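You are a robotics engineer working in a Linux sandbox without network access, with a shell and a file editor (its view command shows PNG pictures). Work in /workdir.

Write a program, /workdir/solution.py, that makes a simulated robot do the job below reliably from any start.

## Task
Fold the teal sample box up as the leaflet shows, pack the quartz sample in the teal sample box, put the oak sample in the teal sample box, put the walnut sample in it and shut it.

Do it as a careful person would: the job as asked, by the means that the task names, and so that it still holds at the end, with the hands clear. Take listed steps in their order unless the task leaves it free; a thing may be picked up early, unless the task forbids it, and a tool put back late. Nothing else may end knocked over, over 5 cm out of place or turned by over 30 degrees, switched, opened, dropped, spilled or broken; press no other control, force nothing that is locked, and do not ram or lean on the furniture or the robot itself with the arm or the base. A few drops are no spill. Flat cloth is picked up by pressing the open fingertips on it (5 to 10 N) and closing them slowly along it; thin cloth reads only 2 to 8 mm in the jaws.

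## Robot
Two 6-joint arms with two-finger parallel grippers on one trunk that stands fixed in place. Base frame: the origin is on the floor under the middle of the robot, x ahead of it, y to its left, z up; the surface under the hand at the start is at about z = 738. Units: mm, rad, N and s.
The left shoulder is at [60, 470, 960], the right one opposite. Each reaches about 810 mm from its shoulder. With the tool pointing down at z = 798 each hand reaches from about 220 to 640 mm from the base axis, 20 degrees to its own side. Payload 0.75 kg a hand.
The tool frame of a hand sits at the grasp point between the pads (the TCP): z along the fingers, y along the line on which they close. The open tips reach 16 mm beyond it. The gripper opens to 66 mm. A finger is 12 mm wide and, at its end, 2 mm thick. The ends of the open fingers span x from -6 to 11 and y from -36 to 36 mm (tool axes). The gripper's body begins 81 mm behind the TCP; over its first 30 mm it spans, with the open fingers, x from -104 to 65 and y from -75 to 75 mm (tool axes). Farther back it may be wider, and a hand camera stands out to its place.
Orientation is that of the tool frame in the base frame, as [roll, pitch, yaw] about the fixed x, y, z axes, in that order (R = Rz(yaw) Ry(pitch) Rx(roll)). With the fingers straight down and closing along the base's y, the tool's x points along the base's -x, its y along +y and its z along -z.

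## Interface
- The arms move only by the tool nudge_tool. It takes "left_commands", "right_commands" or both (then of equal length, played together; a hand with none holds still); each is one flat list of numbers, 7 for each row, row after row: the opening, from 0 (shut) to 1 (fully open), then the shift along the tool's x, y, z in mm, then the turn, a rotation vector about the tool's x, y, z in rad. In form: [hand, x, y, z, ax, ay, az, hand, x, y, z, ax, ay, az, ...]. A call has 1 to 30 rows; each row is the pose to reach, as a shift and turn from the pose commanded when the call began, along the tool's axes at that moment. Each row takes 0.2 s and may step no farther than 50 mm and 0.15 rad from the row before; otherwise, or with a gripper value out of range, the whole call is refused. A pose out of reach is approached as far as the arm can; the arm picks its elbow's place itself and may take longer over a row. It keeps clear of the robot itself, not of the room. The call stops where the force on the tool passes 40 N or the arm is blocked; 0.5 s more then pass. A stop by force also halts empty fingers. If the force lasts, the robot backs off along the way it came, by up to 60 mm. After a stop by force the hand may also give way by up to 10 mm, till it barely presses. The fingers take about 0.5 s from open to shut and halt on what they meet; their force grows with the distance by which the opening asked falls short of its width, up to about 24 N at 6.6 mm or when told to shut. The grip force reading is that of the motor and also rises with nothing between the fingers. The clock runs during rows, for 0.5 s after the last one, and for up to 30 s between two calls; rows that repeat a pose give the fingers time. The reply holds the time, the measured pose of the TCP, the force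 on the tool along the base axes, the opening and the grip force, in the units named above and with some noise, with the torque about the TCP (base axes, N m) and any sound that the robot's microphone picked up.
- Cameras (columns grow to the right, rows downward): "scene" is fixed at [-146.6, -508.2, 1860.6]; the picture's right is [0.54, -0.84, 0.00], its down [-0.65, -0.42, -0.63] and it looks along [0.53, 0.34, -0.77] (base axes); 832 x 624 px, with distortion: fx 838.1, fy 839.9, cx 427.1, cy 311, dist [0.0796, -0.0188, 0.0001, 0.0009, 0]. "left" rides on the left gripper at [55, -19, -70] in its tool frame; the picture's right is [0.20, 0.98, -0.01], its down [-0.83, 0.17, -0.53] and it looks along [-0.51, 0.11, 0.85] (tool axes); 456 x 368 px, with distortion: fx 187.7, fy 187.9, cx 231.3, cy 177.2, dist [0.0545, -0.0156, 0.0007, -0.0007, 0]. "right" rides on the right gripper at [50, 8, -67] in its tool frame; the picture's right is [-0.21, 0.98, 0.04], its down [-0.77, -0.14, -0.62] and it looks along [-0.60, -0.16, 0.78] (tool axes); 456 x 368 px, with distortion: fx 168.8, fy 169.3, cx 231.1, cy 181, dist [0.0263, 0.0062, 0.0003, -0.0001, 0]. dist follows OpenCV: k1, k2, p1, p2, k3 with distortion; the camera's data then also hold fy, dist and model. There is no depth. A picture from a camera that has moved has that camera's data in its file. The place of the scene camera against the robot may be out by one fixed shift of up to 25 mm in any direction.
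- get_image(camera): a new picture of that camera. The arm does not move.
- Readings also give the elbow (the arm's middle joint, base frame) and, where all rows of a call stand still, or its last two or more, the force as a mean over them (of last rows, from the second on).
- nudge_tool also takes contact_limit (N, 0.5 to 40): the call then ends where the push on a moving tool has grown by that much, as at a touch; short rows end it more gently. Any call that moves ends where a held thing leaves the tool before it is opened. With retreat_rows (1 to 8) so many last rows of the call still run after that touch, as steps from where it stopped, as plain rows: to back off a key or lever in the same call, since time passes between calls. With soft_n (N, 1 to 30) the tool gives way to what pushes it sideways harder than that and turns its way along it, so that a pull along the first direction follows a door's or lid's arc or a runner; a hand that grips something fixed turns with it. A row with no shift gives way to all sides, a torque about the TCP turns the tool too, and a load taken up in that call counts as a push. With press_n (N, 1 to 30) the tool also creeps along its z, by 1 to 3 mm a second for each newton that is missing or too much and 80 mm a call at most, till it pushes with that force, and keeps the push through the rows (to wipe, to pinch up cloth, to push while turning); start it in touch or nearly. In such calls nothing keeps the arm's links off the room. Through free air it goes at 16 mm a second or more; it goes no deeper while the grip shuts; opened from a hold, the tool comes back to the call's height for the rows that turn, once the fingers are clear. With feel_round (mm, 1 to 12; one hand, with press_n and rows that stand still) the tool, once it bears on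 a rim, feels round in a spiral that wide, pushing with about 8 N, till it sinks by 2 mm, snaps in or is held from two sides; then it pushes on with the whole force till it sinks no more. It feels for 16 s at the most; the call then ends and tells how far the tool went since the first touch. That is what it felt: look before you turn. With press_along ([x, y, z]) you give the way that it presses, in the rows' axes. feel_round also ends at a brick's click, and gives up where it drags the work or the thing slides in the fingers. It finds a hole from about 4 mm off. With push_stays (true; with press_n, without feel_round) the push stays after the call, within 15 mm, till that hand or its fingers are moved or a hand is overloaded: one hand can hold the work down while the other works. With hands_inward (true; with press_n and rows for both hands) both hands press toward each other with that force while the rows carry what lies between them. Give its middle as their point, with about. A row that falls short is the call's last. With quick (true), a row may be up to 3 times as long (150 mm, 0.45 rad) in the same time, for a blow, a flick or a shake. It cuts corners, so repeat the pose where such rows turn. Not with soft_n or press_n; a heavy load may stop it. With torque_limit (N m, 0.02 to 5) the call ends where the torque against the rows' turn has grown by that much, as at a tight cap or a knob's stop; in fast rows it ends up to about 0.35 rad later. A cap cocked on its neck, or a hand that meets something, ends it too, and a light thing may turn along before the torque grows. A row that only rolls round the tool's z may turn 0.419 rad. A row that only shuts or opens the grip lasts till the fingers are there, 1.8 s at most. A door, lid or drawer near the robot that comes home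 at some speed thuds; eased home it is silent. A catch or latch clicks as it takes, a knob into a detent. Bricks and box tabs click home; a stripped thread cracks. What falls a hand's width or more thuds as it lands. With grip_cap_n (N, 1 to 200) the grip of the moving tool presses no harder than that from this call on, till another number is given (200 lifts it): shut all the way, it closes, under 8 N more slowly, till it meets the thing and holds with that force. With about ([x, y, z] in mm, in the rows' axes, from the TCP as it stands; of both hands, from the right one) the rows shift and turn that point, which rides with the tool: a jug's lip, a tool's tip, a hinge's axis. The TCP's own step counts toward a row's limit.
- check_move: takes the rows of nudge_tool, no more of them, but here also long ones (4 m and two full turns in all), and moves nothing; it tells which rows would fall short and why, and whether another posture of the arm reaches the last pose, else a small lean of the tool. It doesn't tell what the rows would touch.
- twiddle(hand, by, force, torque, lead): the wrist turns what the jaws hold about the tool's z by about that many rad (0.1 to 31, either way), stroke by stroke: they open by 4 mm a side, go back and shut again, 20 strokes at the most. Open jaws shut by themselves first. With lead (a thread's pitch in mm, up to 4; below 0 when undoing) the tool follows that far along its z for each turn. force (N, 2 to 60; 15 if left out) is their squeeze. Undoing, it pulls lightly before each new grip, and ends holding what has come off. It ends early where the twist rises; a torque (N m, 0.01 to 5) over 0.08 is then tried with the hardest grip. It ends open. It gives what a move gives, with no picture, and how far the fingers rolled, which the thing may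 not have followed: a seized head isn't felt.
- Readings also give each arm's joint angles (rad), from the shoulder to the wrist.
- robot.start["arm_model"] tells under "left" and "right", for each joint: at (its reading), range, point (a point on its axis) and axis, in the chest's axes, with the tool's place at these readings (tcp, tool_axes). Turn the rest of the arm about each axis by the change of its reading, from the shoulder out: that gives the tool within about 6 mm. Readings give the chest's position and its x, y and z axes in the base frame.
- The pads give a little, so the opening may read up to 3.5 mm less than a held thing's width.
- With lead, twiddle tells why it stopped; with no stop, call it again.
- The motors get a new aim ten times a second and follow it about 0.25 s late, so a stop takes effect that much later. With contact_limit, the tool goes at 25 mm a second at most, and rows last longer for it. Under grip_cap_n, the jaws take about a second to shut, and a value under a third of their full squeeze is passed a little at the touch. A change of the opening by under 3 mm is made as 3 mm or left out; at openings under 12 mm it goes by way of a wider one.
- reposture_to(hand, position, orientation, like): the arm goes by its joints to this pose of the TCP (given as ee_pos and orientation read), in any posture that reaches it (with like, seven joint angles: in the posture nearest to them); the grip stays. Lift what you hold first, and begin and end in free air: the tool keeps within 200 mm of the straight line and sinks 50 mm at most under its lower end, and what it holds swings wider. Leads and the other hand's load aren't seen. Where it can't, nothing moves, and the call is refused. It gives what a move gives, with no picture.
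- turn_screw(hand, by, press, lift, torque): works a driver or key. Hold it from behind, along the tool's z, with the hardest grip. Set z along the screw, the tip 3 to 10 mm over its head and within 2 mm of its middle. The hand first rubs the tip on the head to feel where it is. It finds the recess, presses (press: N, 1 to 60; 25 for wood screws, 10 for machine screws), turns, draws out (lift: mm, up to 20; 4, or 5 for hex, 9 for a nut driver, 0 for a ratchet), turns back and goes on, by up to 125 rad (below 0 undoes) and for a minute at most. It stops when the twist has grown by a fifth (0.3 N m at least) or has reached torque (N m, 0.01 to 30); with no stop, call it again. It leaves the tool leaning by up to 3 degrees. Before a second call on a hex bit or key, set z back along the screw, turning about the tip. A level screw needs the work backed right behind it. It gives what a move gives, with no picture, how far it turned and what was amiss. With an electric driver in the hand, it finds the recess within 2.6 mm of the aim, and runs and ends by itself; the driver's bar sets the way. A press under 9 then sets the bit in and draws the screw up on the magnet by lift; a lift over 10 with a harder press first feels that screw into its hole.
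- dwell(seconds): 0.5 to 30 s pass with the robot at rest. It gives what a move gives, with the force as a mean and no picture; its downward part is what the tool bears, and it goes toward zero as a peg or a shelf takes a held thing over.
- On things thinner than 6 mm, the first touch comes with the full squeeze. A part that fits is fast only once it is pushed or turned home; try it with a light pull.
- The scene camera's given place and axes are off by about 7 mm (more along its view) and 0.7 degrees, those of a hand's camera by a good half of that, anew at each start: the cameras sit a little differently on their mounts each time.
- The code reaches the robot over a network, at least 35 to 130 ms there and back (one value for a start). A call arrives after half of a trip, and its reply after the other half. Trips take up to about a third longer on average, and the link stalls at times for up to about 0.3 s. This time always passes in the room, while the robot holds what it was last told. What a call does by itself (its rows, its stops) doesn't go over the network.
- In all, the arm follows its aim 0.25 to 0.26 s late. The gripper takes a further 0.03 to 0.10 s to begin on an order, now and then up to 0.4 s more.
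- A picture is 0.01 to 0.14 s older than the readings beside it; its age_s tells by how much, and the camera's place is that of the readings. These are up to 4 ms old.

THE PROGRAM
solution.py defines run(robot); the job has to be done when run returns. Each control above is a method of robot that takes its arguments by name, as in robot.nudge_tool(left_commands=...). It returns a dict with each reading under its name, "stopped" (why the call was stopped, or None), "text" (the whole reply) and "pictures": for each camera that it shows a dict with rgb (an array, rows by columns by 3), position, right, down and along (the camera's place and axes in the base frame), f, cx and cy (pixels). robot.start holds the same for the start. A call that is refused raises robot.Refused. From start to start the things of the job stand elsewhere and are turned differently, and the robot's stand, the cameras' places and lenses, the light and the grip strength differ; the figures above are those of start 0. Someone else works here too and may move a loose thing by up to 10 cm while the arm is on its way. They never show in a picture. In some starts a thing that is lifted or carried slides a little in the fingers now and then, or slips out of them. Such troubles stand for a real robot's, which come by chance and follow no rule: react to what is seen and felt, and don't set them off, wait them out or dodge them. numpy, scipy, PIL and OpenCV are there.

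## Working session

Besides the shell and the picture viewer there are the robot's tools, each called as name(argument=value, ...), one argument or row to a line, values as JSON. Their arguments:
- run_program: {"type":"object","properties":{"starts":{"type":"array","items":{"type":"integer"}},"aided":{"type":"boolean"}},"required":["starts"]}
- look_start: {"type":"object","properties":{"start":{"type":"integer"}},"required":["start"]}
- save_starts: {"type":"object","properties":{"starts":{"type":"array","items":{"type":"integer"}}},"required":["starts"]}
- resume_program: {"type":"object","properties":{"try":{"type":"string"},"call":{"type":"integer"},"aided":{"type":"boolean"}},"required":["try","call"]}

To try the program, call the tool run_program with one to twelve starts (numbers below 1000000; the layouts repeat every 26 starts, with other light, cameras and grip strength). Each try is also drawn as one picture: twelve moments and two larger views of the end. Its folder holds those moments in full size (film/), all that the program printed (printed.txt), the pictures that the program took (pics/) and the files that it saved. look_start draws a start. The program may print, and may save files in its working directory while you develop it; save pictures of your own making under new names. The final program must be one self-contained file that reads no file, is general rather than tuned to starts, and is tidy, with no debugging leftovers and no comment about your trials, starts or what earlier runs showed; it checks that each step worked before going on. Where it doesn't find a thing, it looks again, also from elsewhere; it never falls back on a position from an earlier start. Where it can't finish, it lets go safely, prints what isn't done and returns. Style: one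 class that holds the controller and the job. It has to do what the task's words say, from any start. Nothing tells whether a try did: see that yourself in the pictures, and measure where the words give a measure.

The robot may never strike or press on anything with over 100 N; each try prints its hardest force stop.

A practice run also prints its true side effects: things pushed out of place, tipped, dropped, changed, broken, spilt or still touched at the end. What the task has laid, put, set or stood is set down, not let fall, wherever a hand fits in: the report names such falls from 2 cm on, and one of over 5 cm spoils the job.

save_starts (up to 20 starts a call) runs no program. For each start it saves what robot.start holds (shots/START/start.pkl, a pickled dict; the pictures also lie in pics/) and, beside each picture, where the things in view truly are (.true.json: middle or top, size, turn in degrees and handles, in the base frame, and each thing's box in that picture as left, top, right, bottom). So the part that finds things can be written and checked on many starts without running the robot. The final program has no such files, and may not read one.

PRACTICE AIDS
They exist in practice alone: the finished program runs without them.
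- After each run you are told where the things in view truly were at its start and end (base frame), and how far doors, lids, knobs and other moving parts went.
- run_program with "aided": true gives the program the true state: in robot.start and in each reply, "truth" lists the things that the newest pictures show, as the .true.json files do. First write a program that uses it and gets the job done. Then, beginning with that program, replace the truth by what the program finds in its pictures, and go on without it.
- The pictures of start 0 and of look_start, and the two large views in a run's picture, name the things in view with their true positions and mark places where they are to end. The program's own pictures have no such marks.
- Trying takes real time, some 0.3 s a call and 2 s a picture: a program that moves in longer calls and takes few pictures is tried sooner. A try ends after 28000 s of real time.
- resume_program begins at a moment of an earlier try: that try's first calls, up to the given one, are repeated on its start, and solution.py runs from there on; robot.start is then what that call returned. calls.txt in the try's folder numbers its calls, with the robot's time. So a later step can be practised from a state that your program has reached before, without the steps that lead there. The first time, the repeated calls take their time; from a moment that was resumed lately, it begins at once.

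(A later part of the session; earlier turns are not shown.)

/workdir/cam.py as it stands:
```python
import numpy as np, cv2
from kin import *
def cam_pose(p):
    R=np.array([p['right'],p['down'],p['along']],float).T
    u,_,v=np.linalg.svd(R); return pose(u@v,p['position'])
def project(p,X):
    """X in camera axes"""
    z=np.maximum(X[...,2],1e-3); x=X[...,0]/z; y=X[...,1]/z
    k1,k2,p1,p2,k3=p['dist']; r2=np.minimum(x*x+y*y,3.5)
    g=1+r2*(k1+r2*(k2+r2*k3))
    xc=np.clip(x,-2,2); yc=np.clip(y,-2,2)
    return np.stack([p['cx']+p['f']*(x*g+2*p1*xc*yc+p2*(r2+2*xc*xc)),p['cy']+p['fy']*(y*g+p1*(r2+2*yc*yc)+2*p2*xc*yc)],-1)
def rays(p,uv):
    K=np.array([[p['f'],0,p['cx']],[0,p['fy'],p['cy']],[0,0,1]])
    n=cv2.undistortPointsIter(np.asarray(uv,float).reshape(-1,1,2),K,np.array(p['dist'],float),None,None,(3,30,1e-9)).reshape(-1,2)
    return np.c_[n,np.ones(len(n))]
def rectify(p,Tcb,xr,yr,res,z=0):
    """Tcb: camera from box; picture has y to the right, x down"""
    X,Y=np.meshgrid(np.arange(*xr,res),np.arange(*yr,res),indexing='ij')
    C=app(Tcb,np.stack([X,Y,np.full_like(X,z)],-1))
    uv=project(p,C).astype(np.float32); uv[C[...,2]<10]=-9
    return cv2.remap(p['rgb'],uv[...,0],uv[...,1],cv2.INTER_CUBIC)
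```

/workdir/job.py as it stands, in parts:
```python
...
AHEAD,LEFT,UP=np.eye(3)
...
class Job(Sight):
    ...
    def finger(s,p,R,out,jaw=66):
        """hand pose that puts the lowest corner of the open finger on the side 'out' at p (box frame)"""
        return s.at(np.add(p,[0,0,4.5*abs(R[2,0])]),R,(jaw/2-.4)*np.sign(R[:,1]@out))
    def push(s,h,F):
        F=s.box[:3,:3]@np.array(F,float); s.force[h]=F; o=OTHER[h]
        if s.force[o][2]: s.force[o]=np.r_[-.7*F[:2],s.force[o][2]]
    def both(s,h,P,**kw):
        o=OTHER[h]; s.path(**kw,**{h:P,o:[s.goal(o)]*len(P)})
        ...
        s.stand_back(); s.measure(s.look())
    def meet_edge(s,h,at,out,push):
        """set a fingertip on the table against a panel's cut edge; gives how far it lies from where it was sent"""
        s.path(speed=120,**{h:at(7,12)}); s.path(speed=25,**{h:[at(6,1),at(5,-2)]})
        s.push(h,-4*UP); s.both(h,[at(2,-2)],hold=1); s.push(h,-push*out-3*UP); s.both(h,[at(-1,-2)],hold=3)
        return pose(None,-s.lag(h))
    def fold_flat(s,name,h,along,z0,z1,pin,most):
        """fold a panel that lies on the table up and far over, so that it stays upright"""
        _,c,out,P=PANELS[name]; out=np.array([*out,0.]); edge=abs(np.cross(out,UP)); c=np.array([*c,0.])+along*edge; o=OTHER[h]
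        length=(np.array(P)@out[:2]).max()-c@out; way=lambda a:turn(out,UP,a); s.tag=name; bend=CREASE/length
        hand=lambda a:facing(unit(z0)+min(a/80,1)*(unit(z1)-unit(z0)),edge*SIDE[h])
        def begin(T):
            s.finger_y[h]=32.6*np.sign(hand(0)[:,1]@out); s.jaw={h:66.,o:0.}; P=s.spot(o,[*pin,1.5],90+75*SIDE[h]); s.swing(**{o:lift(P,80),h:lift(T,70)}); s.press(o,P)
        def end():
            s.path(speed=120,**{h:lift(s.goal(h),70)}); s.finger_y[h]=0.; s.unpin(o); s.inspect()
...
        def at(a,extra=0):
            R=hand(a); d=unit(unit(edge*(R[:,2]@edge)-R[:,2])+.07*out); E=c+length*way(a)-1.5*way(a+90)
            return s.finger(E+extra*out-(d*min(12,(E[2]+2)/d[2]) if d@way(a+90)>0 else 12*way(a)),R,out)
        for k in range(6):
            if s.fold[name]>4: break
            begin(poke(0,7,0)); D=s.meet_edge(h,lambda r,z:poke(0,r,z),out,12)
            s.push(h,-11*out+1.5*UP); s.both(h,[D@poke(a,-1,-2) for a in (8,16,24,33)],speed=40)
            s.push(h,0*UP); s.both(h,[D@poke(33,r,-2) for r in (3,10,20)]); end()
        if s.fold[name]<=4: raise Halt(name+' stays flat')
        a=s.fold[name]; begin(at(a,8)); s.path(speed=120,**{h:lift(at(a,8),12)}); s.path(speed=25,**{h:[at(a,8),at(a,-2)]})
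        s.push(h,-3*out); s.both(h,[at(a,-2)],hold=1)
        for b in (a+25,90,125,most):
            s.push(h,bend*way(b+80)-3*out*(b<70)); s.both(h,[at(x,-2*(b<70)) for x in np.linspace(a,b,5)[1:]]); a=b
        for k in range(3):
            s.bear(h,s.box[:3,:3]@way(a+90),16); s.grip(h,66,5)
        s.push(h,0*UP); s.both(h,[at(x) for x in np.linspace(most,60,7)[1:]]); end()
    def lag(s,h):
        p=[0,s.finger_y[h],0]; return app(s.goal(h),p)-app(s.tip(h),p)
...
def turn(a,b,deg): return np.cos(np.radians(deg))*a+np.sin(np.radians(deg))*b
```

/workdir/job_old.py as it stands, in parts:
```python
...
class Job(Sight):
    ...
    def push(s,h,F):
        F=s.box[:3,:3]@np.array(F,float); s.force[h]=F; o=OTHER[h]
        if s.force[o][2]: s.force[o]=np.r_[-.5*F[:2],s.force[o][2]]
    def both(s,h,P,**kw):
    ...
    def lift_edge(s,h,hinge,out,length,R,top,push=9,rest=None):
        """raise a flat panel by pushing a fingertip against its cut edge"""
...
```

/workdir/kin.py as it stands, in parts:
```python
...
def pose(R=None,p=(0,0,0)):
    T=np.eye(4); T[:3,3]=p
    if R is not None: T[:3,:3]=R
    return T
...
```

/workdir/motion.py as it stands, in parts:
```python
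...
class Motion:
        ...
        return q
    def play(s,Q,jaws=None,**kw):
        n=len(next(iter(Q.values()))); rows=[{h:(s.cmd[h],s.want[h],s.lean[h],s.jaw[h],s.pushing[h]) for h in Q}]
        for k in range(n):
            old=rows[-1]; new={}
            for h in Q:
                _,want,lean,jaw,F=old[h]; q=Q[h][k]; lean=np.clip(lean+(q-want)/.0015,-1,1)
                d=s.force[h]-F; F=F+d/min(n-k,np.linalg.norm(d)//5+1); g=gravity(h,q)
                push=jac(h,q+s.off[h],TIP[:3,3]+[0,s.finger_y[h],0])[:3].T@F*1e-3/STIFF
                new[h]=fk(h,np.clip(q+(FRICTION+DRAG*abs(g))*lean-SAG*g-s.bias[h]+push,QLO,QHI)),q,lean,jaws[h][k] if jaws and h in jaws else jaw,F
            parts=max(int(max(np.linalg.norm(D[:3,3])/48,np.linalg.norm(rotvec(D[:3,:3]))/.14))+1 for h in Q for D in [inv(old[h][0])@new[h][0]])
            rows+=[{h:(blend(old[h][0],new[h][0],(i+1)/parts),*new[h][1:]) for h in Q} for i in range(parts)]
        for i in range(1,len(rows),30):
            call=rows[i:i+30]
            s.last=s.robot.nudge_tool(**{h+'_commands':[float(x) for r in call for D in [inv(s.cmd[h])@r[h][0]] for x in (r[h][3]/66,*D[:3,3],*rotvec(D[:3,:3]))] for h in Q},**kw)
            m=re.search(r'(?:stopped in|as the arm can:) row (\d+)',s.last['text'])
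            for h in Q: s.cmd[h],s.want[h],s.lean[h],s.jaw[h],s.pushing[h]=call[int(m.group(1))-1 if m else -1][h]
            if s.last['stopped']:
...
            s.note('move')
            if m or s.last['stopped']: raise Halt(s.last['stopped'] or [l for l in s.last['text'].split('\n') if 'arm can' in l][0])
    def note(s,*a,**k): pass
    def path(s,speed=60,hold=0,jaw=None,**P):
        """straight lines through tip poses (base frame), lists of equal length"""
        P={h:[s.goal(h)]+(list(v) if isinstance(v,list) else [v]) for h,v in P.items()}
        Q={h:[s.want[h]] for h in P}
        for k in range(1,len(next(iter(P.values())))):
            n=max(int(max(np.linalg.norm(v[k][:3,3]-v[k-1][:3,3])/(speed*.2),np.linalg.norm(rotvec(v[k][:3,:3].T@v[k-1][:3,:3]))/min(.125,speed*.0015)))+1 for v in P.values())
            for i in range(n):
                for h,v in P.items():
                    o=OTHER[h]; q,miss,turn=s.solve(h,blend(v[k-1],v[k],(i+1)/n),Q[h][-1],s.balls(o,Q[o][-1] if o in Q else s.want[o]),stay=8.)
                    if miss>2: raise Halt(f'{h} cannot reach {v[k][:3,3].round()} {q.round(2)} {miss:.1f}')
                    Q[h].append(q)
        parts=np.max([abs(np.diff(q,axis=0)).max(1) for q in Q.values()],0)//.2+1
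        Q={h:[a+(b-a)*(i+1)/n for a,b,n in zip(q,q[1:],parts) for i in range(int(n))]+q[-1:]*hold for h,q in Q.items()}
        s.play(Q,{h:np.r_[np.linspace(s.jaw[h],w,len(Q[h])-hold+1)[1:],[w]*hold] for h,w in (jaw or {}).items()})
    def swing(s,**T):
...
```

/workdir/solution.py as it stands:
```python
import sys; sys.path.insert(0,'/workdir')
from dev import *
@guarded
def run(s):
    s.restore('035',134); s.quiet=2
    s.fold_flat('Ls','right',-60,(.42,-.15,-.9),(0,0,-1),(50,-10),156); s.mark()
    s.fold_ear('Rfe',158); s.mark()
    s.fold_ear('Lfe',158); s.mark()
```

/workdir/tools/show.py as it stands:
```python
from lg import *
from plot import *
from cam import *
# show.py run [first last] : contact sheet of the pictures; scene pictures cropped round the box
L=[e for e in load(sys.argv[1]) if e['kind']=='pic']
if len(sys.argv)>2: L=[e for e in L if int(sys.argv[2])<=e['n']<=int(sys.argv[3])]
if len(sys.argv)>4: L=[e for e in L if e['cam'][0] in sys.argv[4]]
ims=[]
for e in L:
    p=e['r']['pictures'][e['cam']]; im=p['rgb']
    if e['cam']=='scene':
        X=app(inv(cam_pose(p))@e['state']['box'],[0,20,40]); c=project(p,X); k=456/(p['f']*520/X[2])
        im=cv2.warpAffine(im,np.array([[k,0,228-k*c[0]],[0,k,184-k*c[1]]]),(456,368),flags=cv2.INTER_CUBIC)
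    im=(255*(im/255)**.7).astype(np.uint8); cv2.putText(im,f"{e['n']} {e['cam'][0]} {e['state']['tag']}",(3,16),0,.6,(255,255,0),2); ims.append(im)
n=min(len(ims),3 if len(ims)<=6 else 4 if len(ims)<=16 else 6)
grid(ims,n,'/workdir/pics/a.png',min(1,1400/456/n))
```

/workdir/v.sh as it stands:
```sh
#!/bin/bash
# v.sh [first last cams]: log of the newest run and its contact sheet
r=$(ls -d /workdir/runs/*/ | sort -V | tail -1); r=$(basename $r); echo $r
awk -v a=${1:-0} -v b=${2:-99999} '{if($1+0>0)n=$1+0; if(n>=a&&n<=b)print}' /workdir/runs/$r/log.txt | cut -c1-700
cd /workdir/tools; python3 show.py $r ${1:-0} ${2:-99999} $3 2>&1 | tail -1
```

```bash
cd /workdir && python3 - <<'E'
t=open('/workdir/motion.py').read()
t=t.replace("def play(s,Q,jaws=None,**kw):","def play(s,Q,jaws=None,rate=5,**kw):").replace("np.linalg.norm(d)//5+1","np.linalg.norm(d)//rate+1")
t=t.replace("def path(s,speed=60,hold=0,jaw=None,**P):","def path(s,speed=60,hold=0,jaw=None,rate=5,**P):").replace("for h,w in (jaw or {}).items()})","for h,w in (jaw or {}).items()},rate)")
t=t.replace("min(.125,speed*.0015)","np.clip(speed*.0015,.04,.125)")
open('/workdir/motion.py','w').write(t)
t=open('/workdir/job.py').read()
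a=t.index("    def meet_edge("); b=t.index("    def fold_flat(")
t=t[:a]+'''    def lift_edge(s,h,c,out,length,R,top,push):
        """raise a flat panel by pushing a fingertip against its cut edge"""
        at=lambda a,r,z:s.finger(c+(length+r)*turn(out,UP,a)+z*UP,R,out)
        s.path(speed=120,**{h:at(0,7,12)}); s.path(speed=25,**{h:[at(0,6,1),at(0,5,-2)]})
        s.push(h,-3*UP); s.both(h,[at(0,0,-2)]); s.push(h,-push*out-2*UP); s.both(h,[at(0,-1,-2)],hold=3)
        s.push(h,-push*out+1.5*UP); s.both(h,[at(0,-1,2.5)],speed=2,rate=.3)
        D=pose(None,-s.lag(h)*[1,1,0]); s.both(h,[D@at(a,-1,0) for a in np.linspace(0,top,5)[1:]],speed=30)
        s.push(h,0*UP); s.both(h,[D@at(top,r,0) for r in (3,10,20)])
'''+t[b:]
a=t.index("            begin(poke("); b=t.index("        if s.fold[name]<=4")
t=t[:a]+"            begin(s.finger(c+(length+7)*out,hand(35),out)); s.lift_edge(h,c,out,length,hand(35),33,12); end()\n"+t[b:]
t=t.replace("        poke=lambda a,r,z:s.finger(c+(length+r)*way(a)+z*way(a+90),hand(35),out)\n","").replace("-.7*F[:2]","-.5*F[:2]")
open('/workdir/job.py','w').write(t)
E
sed -i "s/s.quiet=2$/s.quiet=2; s.measure(s.look('scene'))/" solution.py
```

```text
(no output)
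```

resume_program(
  try="035_start19",
  call=134,
  aided=true,
)

```text
start 19: the program ran to its end; ended at 396 s after 125 calls; force stops 0; side effects: none; picture: runs/038_start19/film.png
truly, at the start (base frame, mm): teal sample box middle [288.0, -67.0, 750.0], turned 15.0 degrees; quartz sample middle [581.0, -213.0, 759.0], turned -159.0 degrees; teal sample box inside top [288.0, -65.0, 752.0], turned 15.0 degrees; oak sample middle [245.0, -330.0, 759.0], turned 161.0 degrees; walnut sample middle [474.0, -443.0, 759.0], turned 27.0 degrees; teal sample box right side middle [402.0, -37.0, 750.0], turned to 0.0 degrees (shut 90.0, open 0.0); teal sample box right back ear middle [370.0, 81.0, 750.0], turned to 0.0 degrees (shut 90.0, open 0.0); teal sample box back wall middle [257.0, 51.0, 750.0], turned to -0.0 degrees (shut 90.0, open 0.0); teal sample box right front ear middle [433.0, -156.0, 750.0], turned to -0.0 degrees (shut 90.0, open 0.0); teal sample box front wall middle [319.0, -185.0, 750.0], turned to -0.0 degrees (shut 90.0, open 0.0); teal sample box left side middle [175.0, -97.0, 750.0], turned to 0.0 degrees (shut 90.0, open 0.0); teal sample box right lid wing middle [330.0, 195.0, 750.0], turned to 0.0 degrees (shut 90.0, open 0.0); teal sample box wall top middle [327.0, -213.0, 750.0], turned to -0.0 degrees (shut 90.0, open 0.0); teal sample box lid middle [227.0, 165.0, 750.0], turned to 0.0 degrees (shut 90.0, open 0.0); teal sample box inner wall middle [334.0, -241.0, 750.0], turned to 0.0 degrees (shut 90.0, open 0.0); teal sample box left front ear middle [206.0, -215.0, 750.0], turned to -0.0 degrees (shut 90.0, open 0.0)
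truly, at the end (base frame, mm): teal sample box middle [429.0, 8.0, 750.0], turned 0.0 degrees; quartz sample middle [581.0, -213.0, 759.0], turned -159.0 degrees; teal sample box inside top [429.0, 9.0, 752.0], turned 0.0 degrees; oak sample middle [245.0, -330.0, 759.0], turned 161.0 degrees; walnut sample middle [474.0, -443.0, 759.0], turned 27.0 degrees; teal sample box left front ear middle [363.0, -92.0, 778.0], turned to 77.7 degrees (shut 90.0, open 0.0); teal sample box right front ear middle [492.0, -88.0, 778.0], turned to 86.4 degrees (shut 90.0, open 0.0); teal sample box front wall middle [428.0, -115.0, 750.0], turned to 0.0 degrees (shut 90.0, open 0.0); teal sample box left back ear middle [329.0, 129.0, 775.0], turned to -11.7 degrees (shut 90.0, open 0.0); teal sample box back wall middle [429.0, 130.0, 750.0], turned to 0.0 degrees (shut 90.0, open 0.0); teal sample box wall top middle [428.0, -143.0, 750.0], turned to 0.2 degrees (shut 90.0, open 0.0); teal sample box inner wall middle [428.0, -172.0, 750.0], turned to -0.0 degrees (shut 90.0, open 0.0); teal sample box lid middle [429.0, 247.0, 750.0], turned to -0.0 degrees (shut 90.0, open 0.0); teal sample box right back ear middle [534.0, 127.0, 775.0], turned to -24.3 degrees (shut 90.0, open 0.0); teal sample box left side middle [335.0, 8.0, 776.0], turned to 84.7 degrees (shut 90.0, open 0.0); teal sample box left lid wing middle [322.0, 251.0, 750.0], turned to 0.1 degrees (shut 90.0, open 0.0)
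truly, parts that move: teal sample box right side turns from 90 (shut) to 0 (open) degrees: 0 at the start, 0 to 89.6 on the way, 86.6 at the end; teal sample box right back ear turns from 90 (shut) to 0 (open) degrees: 0 at the start, -24.4 to 0 on the way, -24.3 at the end; teal sample box back wall turns from 90 (shut) to 0 (open) degrees: -0 at the start, -0 to -0 on the way, 0 at the end; teal sample box right front ear turns from 90 (shut) to 0 (open) degrees: -0 at the start, -23.1 to 161.3 on the way, 86.4 at the end; teal sample box front wall turns from 90 (shut) to 0 (open) degrees: -0 at the start, -0 to 0.1 on the way, 0 at the end; teal sample box left side turns from 90 (shut) to 0 (open) degrees: 0 at the start, 0 to 146.8 on the way, 84.7 at the end; teal sample box right lid wing turns from 90 (shut) to 0 (open) degrees: 0 at the start, 0 to 0 on the way, 0 at the end; teal sample box wall top turns from 90 (shut) to 0 (open) degrees: -0 at the start, -0 to 0.2 on the way, 0.2 at the end
```

```bash
cd /workdir && ./v.sh
```

```text
038_start19
restored [-0.1  0.1 -0.3] [0.2 0.  0. ]
   fold {'Rs': 86, 'Rfe': -23, 'Rbe': -24} box [436.6   2.7 748.7] -1.4
136 Ls L(50 -12 82.2|0 -2 -0|w0 F7) R(-116 -59 78.2|2 1 -0|w66 F9) Rs=86 Rfe=-23 Rbe=-24
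143 Ls L(46 -6 1.4|-4 4 -2|w0 F26) R(-112 -55 9.5|-2 5 3|w66 F20) bx=-3 by=3
144 Ls R(-112 -55 11.0|-2 5 0|w66 F14) Ls=2
145 Ls R(-68 -67 43.8|36 -11 8|w66 F4) Ls=0
148 Ls L(48 -9 2.3|-2 1 -1|w0 F12) R(-121 -54 119.0|1 1 2|w66 F5) bx=-1 by=0
   fold {'Rs': 86, 'Rfe': -23, 'Rbe': -24} box [436.1   2.9 748.7] -1.2
161 Ls L(46 -5 1.6|-4 5 -2|w0 F27) R(-114 -56 9.2|-4 4 3|w66 F22) bx=-4 by=4
166 Ls L(49 -9 2.2|-1 1 -1|w0 F8) bx=-1 by=1
   fold {'Rs': 86, 'Rfe': -23, 'Rbe': -24} box [435.4   3.7 748.7] -1.4
182 Ls L(46 -7 1.8|-4 3 -2|w0 F23) R(-119 -57 47.8|3 1 1|w66 F11) bx=-3 by=3
184 Ls L(49 -11 2.5|-1 -1 -1|w0 F4) bx=-0 by=-0
   fold {'Rs': 86, 'Rfe': -23, 'Rbe': -24} box [435.3   3.7 748.7] -1.3
197 Ls L(46 -5 1.7|-4 5 -2|w0 F25) R(-112 -56 9.2|-3 4 3|w66 F22) bx=-3 by=3
198 Ls R(-112 -56 10.3|-2 4 -0|w66 F15) Ls=3
199 Ls R(-105 -56 34.2|-1 1 -1|w66 F14) Ls=32
200 Ls R(-121 -56 47.9|0 1 1|w66 F10) Ls=12
202 Ls L(50 -10 2.2|-0 -0 -1|w0 F10) bx=1 by=-2
   fold {'Ls': 12, 'Rs': 86, 'Rfe': -23, 'Rbe': -24} box [436.9   1.9 748.7] -1.2
211 Ls L(49 -9 2.1|-1 1 -1|w0 F27) R(-112 -59 79.7|2 0 -0|w66 F9) bx=-2 by=2
215 Ls R(-99 -53 28.6|-3 7 2|w66 F9) Ls=37
216 Ls R(-62 -53 42.1|-2 7 3|w66 F12) Ls=89
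217 Ls L(47 -6 1.5|-3 4 -2|w0 F23) R(-40 -55 37.3|-2 7 2|w66 F11) Ls=124
218 Ls L(45 -3 1.9|-5 7 -2|w0 F19) R(-30 -56 29.2|-6 7 9|w66 F9) Lfe=-13 Ls=142 Lbe=-13 by=4
219 Ls R(-29 -56 28.0|-5 7 8|w66 F12) Lfe=-24 Ls=145 Lbe=-24
220 Ls Lfe=-28 Ls=147 Lbe=-28
222 Ls R(-83 -59 36.1|1 1 1|w66 F10) Lfe=-12 Ls=84 Lbe=-12
   fold {'Ls': 84, 'Lfe': -12, 'Lbe': -12, 'Rs': 86, 'Rfe': -23, 'Rbe': -24} box [436.1   5.3 748.7] -0.7
229 MARK
230 Rfe L(91 25 86.5|-0 -0 -2|w50 F14) R(129 -116 89.5|2 -2 0|w0 F12) bx=0 by=0
232 Rfe L(90 26 24.3|-2 1 -4|w2 F9) Rs=88
234 Rfe R(68 -61 29.8|2 -0 1|w0 F11) Rfe=161
237 Rfe R(61 -119 28.5|3 -1 0|w0 F11) Rfe=86
   fold {'Ls': 84, 'Lfe': -12, 'Lbe': -12, 'Rs': 87, 'Rfe': 86, 'Rbe': -24} box [435.9   3.9 748.7] -0.5
244 MARK
247 Lfe L(-93 26 24.3|-2 1 -4|w2 F3) Ls=90 Rs=87
249 Lfe R(-61 -62 28.9|5 -1 1|w0 F11) Lfe=146
252 Lfe R(-56 -116 29.6|2 2 2|w0 F11) Lfe=78
254 Lfe L(-94 27 24.5|-2 2 -3|w50 F2) Ls=85
   fold {'Ls': 85, 'Lfe': 78, 'Lbe': -12, 'Rs': 87, 'Rfe': 86, 'Rbe': -24} box [435.1   4.9 748.7] -0.6
259 MARK
```

```bash
cd /workdir && ls && cat kin.py cam.py motion.py
```

```text
__pycache__
cam.py
dev.py
dev0.py
job.py
job_old.py
kin.py
motion.py
pics
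runs
shots
sight.py
solution.py
start0
tools
v.sh
va.sh
import numpy as np
from scipy.spatial.transform import Rotation as Rot
SIDE={'left':-1.0,'right':1.0}
SHOULDER={'left':np.array([60.,470.,960.]),'right':np.array([60.,-470.,960.])}
UPPER=np.hypot(59.55,300.); KNEE=np.arctan2(59.55,300.); FORE=300.; HAND=199.7
QLO=np.array([-3.054,-1.815,0.035,-3.054,-1.832,-3.054]); QHI=np.array([3.054,1.2217,3.106,3.054,2.199,3.054])
def rx(a): c,s=np.cos(a),np.sin(a); return np.array([[1,0,0],[0,c,-s],[0,s,c]])
def ry(a): c,s=np.cos(a),np.sin(a); return np.array([[c,0,s],[0,1,0],[-s,0,c]])
def rz(a): c,s=np.cos(a),np.sin(a); return np.array([[c,-s,0],[s,c,0],[0,0,1]])
def pose(R=None,p=(0,0,0)):
    T=np.eye(4); T[:3,3]=p
    if R is not None: T[:3,:3]=R
    return T
def inv(T): return pose(T[:3,:3].T,-T[:3,:3].T@T[:3,3])
def app(T,P): return np.asarray(P,float)@T[:3,:3].T+T[:3,3]
def unit(v): v=np.asarray(v,float); return v/np.linalg.norm(v)
def rotvec(R): return Rot.from_matrix(R).as_rotvec()
def rotmat(v): return Rot.from_rotvec(v).as_matrix()
def chain(h,q):
    s=SIDE[h]; S=SHOULDER[h]
    R0=rz(s*q[0]); R1=R0@ry(q[1]); E=S+R1@[59.55,0,300.]
    R2=R1@ry(q[2]); W=E+R2[:,2]*FORE; R3=R2@rz(s*q[3]); R4=R3@ry(q[4]); R5=R4@rz(s*q[5])
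    P=np.array([S,S,E,W,W,W]); A=np.array([[0,0,s],R0[:,1],R0[:,1],s*R2[:,2],R3[:,1],s*R4[:,2]])
    return pose(R5,W+HAND*R5[:,2]),P,A
def fk(h,q): return chain(h,q)[0]
def jac(h,q,pt=(0,0,0)):
    T,P,A=chain(h,q); return np.vstack([np.cross(A,app(T,pt)-P).T,A.T])
def ik(h,T,near=None):
    """joint angles and by how many mm the wrist falls short"""
    s=SIDE[h]; w=T[:3,3]-HAND*T[:3,2]-SHOULDER[h]
    yaw=np.arctan2(w[1],w[0]); r=np.hypot(w[0],w[1]); d=np.hypot(r,w[2])
    short=d-(UPPER+FORE-1e-6); d=min(d,UPPER+FORE-1e-6)
    bend=np.arccos((d*d-UPPER**2-FORE**2)/(2*UPPER*FORE))
    q1=np.arctan2(r,w[2])-np.arctan2(FORE*np.sin(bend),UPPER+FORE*np.cos(bend))-KNEE; q2=bend+KNEE
    M=(rz(yaw)@ry(q1+q2)).T@T[:3,:3]
    b=np.arccos(np.clip(M[2,2],-1,1)); a=np.arctan2(M[1,2],M[0,2]); c=np.arctan2(M[2,1],-M[2,0])
    wrap=lambda x:(x+np.pi)%(2*np.pi)-np.pi
    opts=[np.array([s*yaw,q1,q2,s*a,b,s*c]),np.array([s*yaw,q1,q2,s*wrap(a+np.pi),-b,s*wrap(c+np.pi)])]
    q=opts[0] if near is None else min(opts,key=lambda o:np.abs(wrap(o-near)).sum())
    return q,short
def read_pose(r,h): return pose(Rot.from_euler('xyz',r[h+'_orientation']).as_matrix(),r[h+'_ee_pos'])
def read_q(r,h): return np.array(r[h+'_joint angles'])[[0,1,3,4,5,6]]
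def tool(az,tilt,roll=0):
    """fingers pointing down, tilted by tilt toward azimuth az; roll about the fingers (deg)"""
    return rz(np.radians(az))@ry(np.pi-np.radians(tilt))@rz(np.radians(roll))
def blend(A,B,u):
    return pose(A[:3,:3]@rotmat(u*rotvec(A[:3,:3].T@B[:3,:3])),A[:3,3]+u*(B[:3,3]-A[:3,3]))
import numpy as np, cv2
from kin import *
def cam_pose(p):
    R=np.array([p['right'],p['down'],p['along']],float).T
    u,_,v=np.linalg.svd(R); return pose(u@v,p['position'])
def project(p,X):
    """X in camera axes"""
    z=np.maximum(X[...,2],1e-3); x=X[...,0]/z; y=X[...,1]/z
    k1,k2,p1,p2,k3=p['dist']; r2=np.minimum(x*x+y*y,3.5)
    g=1+r2*(k1+r2*(k2+r2*k3))
    xc=np.clip(x,-2,2); yc=np.clip(y,-2,2)
    return np.stack([p['cx']+p['f']*(x*g+2*p1*xc*yc+p2*(r2+2*xc*xc)),p['cy']+p['fy']*(y*g+p1*(r2+2*yc*yc)+2*p2*xc*yc)],-1)
def rays(p,uv):
    K=np.array([[p['f'],0,p['cx']],[0,p['fy'],p['cy']],[0,0,1]])
    n=cv2.undistortPointsIter(np.asarray(uv,float).reshape(-1,1,2),K,np.array(p['dist'],float),None,None,(3,30,1e-9)).reshape(-1,2)
    return np.c_[n,np.ones(len(n))]
def rectify(p,Tcb,xr,yr,res,z=0):
    """Tcb: camera from box; picture has y to the right, x down"""
    X,Y=np.meshgrid(np.arange(*xr,res),np.arange(*yr,res),indexing='ij')
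    C=app(Tcb,np.stack([X,Y,np.full_like(X,z)],-1))
    uv=project(p,C).astype(np.float32); uv[C[...,2]<10]=-9
    return cv2.remap(p['rgb'],uv[...,0],uv[...,1],cv2.INTER_CUBIC)
import re
from cam import *
HANDS=('left','right')
TIP=pose(None,[4.0,0.0,16.0])
FRICTION=np.array([2.4,2.3,7.0,2.0,3.2,2.5])*1e-3
DRAG=np.array([0,1.64,0,0,1.,0])*1e-3
SAG=np.array([0,2.4,2.2,8.5,4.3,0])*1e-3
def gravity(h,q):
    T,P,A=chain(h,q); M=[(1,.79,P[1]+.7*(P[2]-P[1])),(2,.74,P[2]+.62*(P[3]-P[2])),(5,.85,app(T,[-4,0,-105]))]
    return sum(m*9.81e-3*(np.cross(c-P,[0,0,-1])*A).sum(1)*(np.arange(6)<=k) for k,m,c in M)
STIFF=np.array([85.,300.,220.,78.,37.,10.])
SOFTLO=QLO+[.05,.05,.5,.1,.05,.06]; SOFTHI=QHI-[.05,.06,.05,.1,.05,.06]
BODY=[[0,y,-102,29] for y in (-54,-20,20,54)]+[[-77,0,-115,40],[0,0,-150,38],[0,0,-200,40]]
FINGER=[[12,13,-60,15.9],[-12,13,-60,15.9],[0,10,-35,15.9],[1,7,-15,11],[2,3,3,6]]
OTHER={'left':'right','right':'left'}
class Halt(Exception): pass
def heading(az,tilt):
    a,t=np.radians([az,tilt]); return np.array([np.sin(t)*np.cos(a),np.sin(t)*np.sin(a),-np.cos(t)])
def orient(az,tilt,yaz):
    """fingers tilted from straight down toward az; their closing line points (seen before tilting) to yaz"""
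    a=np.radians(az)
    return rotmat(np.radians(tilt)*np.array([np.sin(a),-np.cos(a),0]))@rz(np.radians(yaz-90))@ry(np.pi)
class Motion:
    def __init__(s,robot):
        s.robot=robot; s.last=robot.start
        s.jaw={h:min(66.,s.last[h+'_gripper_width']) for h in HANDS}
        s.off={h:np.zeros(6) for h in HANDS}; s.shift={h:np.zeros(3) for h in HANDS}
        s.want={h:s.joints(h) for h in HANDS}
        s.cmd={h:fk(h,q-.77*SAG*gravity(h,q)) for h,q in s.want.items()}
        s.lean={h:np.zeros(6) for h in HANDS}
        s.bias={h:np.zeros(6) for h in HANDS}
        s.box=np.eye(4); s.floor=750.
        s.mount={h:inv(read_pose(s.last,h))@cam_pose(s.last['pictures'][h]) for h in HANDS if h in s.last['pictures']}
        s.force={h:np.zeros(3) for h in HANDS}; s.pushing=dict(s.force); s.finger_y={h:0. for h in HANDS}
    def joints(s,h):
        q=read_q(s.last,h); J=jac(h,q)[:3]
        return q+J.T@np.linalg.solve(J@J.T+np.eye(3)*100**2,np.array(s.last[h+'_ee_pos'])-fk(h,q)[:3,3])
    def arm(s,h,q):
        T,P,A=chain(h,q+s.off[h]); T[:3,3]+=s.shift[h]
        return T,P+s.shift[h],A
    def tip(s,h,q=None): return s.arm(h,s.joints(h) if q is None else q)[0]@TIP
    def goal(s,h): return s.tip(h,s.want[h])
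    def balls(s,h,q,jaw=None):
        """spheres that wrap the hand and forearm: centres, radii, last joint that moves them"""
        T,P,A=s.arm(h,q); w=(s.jaw[h] if jaw is None else jaw)/2
        L=np.array([*BODY,[*s.mount[h][:3,3]-[0,0,8],17]]+[[x,k*(w+y),z,r] for k in (1,-1) for x,y,z,r in FINGER])
        C=np.vstack([app(T,L[:,:3]),[P[3]+u*(P[2]-P[3]) for u in (.15,.3,.5)]])
        return C,np.r_[L[:,3],[34]*3],np.r_[[5]*len(L),[2]*3]
    def gaps(s,h,C,r,other):
        """clearances and the directions in which they grow"""
        d=np.c_[np.maximum(C[:,0]-185,0),0*r,np.maximum(C[:,2]-833,0)]+[1e-3,0,1e-3]; n=np.linalg.norm(d,axis=1)
        G=[(n-r-10,d/n[:,None]),(np.where(r>16,C[:,2]-r-s.floor,99),np.tile([0,0,1.],(len(r),1)))]
        if other is not None:
            D=C[:,None]-other[0]; n=np.linalg.norm(D,axis=2); g=n-r[:,None]-other[1]-10; k=g.argmin(1); i=np.arange(len(r))
            G.append((g[i,k],D[i,k]/n[i,k,None]))
        return G
    def solve(s,h,T,near,other=None,stay=3.,jaw=None,firm=(25,25,25)):
        q=near.copy(); firm=np.array(firm,float); work=[0,s.finger_y[h],0]
        for it in range(40):
            F,P,A=s.arm(h,q); F=F@TIP
            J=[np.cross(A,app(F,work)-P).T*3,firm[:,None]*(F[:3,:3].T@A.T),stay*np.eye(6)]
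            e=[3*(app(T,work)-app(F,work)),firm*rotvec(F[:3,:3].T@T[:3,:3]),stay*(near-q)]
            over=np.clip(q,SOFTLO,SOFTHI)-q; J.append(np.diag(600.*(over!=0))); e.append(600*over)
            C,r,j=s.balls(h,q,jaw); worst=0
            for g,n in s.gaps(h,C,r,other):
                for i in np.where(g<0)[0]:
                    J.append(1.5*(np.cross(A,C[i]-P)@n[i]*(np.arange(6)<=j[i]))[None]); e.append([-1.5*g[i]]); worst=max(worst,-g[i])
            J=np.vstack(J); d=np.linalg.solve(J.T@J+np.eye(6)*(20+it*it*2),J.T@np.concatenate(e))
            q=q+d*min(1,.25/(abs(d).max()+1e-12))
            if abs(d).max()<2e-4: break
        miss=max(np.linalg.norm(e[0])/3,worst/3,abs(over).max()*100)
        return q,miss,np.linalg.norm(e[1])/25
    def best(s,h,T,other=None):
        out=[]
        for b in (1,-1):
            q=ik(h,T@inv(TIP))[0]
            if b<0: q[3:]=(q[3]%(2*np.pi))-np.pi,-q[4],(q[5]%(2*np.pi))-np.pi
            q,miss,turn=s.solve(h,T,np.clip(q-s.off[h],SOFTLO,SOFTHI),other,stay=.3)
            out.append((miss+3*turn+.15*abs(q[3])+.03*abs(q[5]),miss,q))
        _,miss,q=min(out,key=lambda o:o[0])
        if miss>2: raise Halt(f'{h} cannot reach {T[:3,3].round()} {q.round(2)} {miss:.1f}')
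        return q
    def play(s,Q,jaws=None,rate=5,**kw):
        n=len(next(iter(Q.values()))); rows=[{h:(s.cmd[h],s.want[h],s.lean[h],s.jaw[h],s.pushing[h]) for h in Q}]
        for k in range(n):
            old=rows[-1]; new={}
            for h in Q:
                _,want,lean,jaw,F=old[h]; q=Q[h][k]; lean=np.clip(lean+(q-want)/.0015,-1,1)
                d=s.force[h]-F; F=F+d/min(n-k,np.linalg.norm(d)//rate+1); g=gravity(h,q)
                push=jac(h,q+s.off[h],TIP[:3,3]+[0,s.finger_y[h],0])[:3].T@F*1e-3/STIFF
                new[h]=fk(h,np.clip(q+(FRICTION+DRAG*abs(g))*lean-SAG*g-s.bias[h]+push,QLO,QHI)),q,lean,jaws[h][k] if jaws and h in jaws else jaw,F
            parts=max(int(max(np.linalg.norm(D[:3,3])/48,np.linalg.norm(rotvec(D[:3,:3]))/.14))+1 for h in Q for D in [inv(old[h][0])@new[h][0]])
            rows+=[{h:(blend(old[h][0],new[h][0],(i+1)/parts),*new[h][1:]) for h in Q} for i in range(parts)]
        for i in range(1,len(rows),30):
            call=rows[i:i+30]
            s.last=s.robot.nudge_tool(**{h+'_commands':[float(x) for r in call for D in [inv(s.cmd[h])@r[h][0]] for x in (r[h][3]/66,*D[:3,3],*rotvec(D[:3,:3]))] for h in Q},**kw)
            m=re.search(r'(?:stopped in|as the arm can:) row (\d+)',s.last['text'])
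            for h in Q: s.cmd[h],s.want[h],s.lean[h],s.jaw[h],s.pushing[h]=call[int(m.group(1))-1 if m else -1][h]
            if s.last['stopped']:
                for h in HANDS: s.cmd[h]=read_pose(s.last,h); s.want[h]=s.joints(h); s.lean[h]=np.zeros(6); s.pushing[h]=s.force[h]=np.zeros(3)
            s.note('move')
            if m or s.last['stopped']: raise Halt(s.last['stopped'] or [l for l in s.last['text'].split('\n') if 'arm can' in l][0])
    def note(s,*a,**k): pass
    def path(s,speed=60,hold=0,jaw=None,rate=5,**P):
        """straight lines through tip poses (base frame), lists of equal length"""
        P={h:[s.goal(h)]+(list(v) if isinstance(v,list) else [v]) for h,v in P.items()}
        Q={h:[s.want[h]] for h in P}
        for k in range(1,len(next(iter(P.values())))):
            n=max(int(max(np.linalg.norm(v[k][:3,3]-v[k-1][:3,3])/(speed*.2),np.linalg.norm(rotvec(v[k][:3,:3].T@v[k-1][:3,:3]))/np.clip(speed*.0015,.04,.125)))+1 for v in P.values())
            for i in range(n):
                for h,v in P.items():
                    o=OTHER[h]; q,miss,turn=s.solve(h,blend(v[k-1],v[k],(i+1)/n),Q[h][-1],s.balls(o,Q[o][-1] if o in Q else s.want[o]),stay=8.)
                    if miss>2: raise Halt(f'{h} cannot reach {v[k][:3,3].round()} {q.round(2)} {miss:.1f}')
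                    Q[h].append(q)
        parts=np.max([abs(np.diff(q,axis=0)).max(1) for q in Q.values()],0)//.2+1
        Q={h:[a+(b-a)*(i+1)/n for a,b,n in zip(q,q[1:],parts) for i in range(int(n))]+q[-1:]*hold for h,q in Q.items()}
        s.play(Q,{h:np.r_[np.linspace(s.jaw[h],w,len(Q[h])-hold+1)[1:],[w]*hold] for h,w in (jaw or {}).items()},rate)
    def swing(s,**T):
        """joint-space move"""
        E={}
        for h in T:
            o=OTHER[h]; E[h]=s.best(h,T[h],s.balls(o,E.get(o,s.want[o])) if o in E or o not in T else None)
        n=2
        for h in T:
            F=[fk(h,s.want[h]+u*(E[h]-s.want[h])) for u in np.linspace(0,1,9)]
            n=max(n,int(8*1.57*max(max(np.linalg.norm(a[:3,3]-b[:3,3])/36,np.linalg.norm(rotvec(a[:3,:3].T@b[:3,:3]))/.125) for a,b in zip(F,F[1:])))+2)
        s.play({h:[s.want[h]+(.5-.5*np.cos(np.pi*(i+1)/n))*(E[h]-s.want[h]) for i in range(n)] for h in T})
    def settle(s,*hands,tol=1.0):
        for k in range(4):
            Q={}
            for h in hands:
                if np.linalg.norm(s.tip(h)[:3,3]-s.goal(h)[:3,3])>tol:
                    q=s.joints(h); Q[h]=[s.want[h]]; e=q-s.want[h]
                    s.bias[h]=np.clip(s.bias[h]+.7*e,-.04,.04); s.want[h]=s.want[h]+np.sign(e)*np.maximum(abs(e)-.001,0)
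            if not Q: return
            s.play(Q)
    def grip(s,h,w,rows=3,**kw):
        s.jaw[h]=w; s.play({h:[s.want[h]]*rows},**kw)
        return s.last[h+'_gripper_width']
    def at(s,p,R,y=0): return s.box@pose(R,np.array(p,float)-R[:,1]*y)
```

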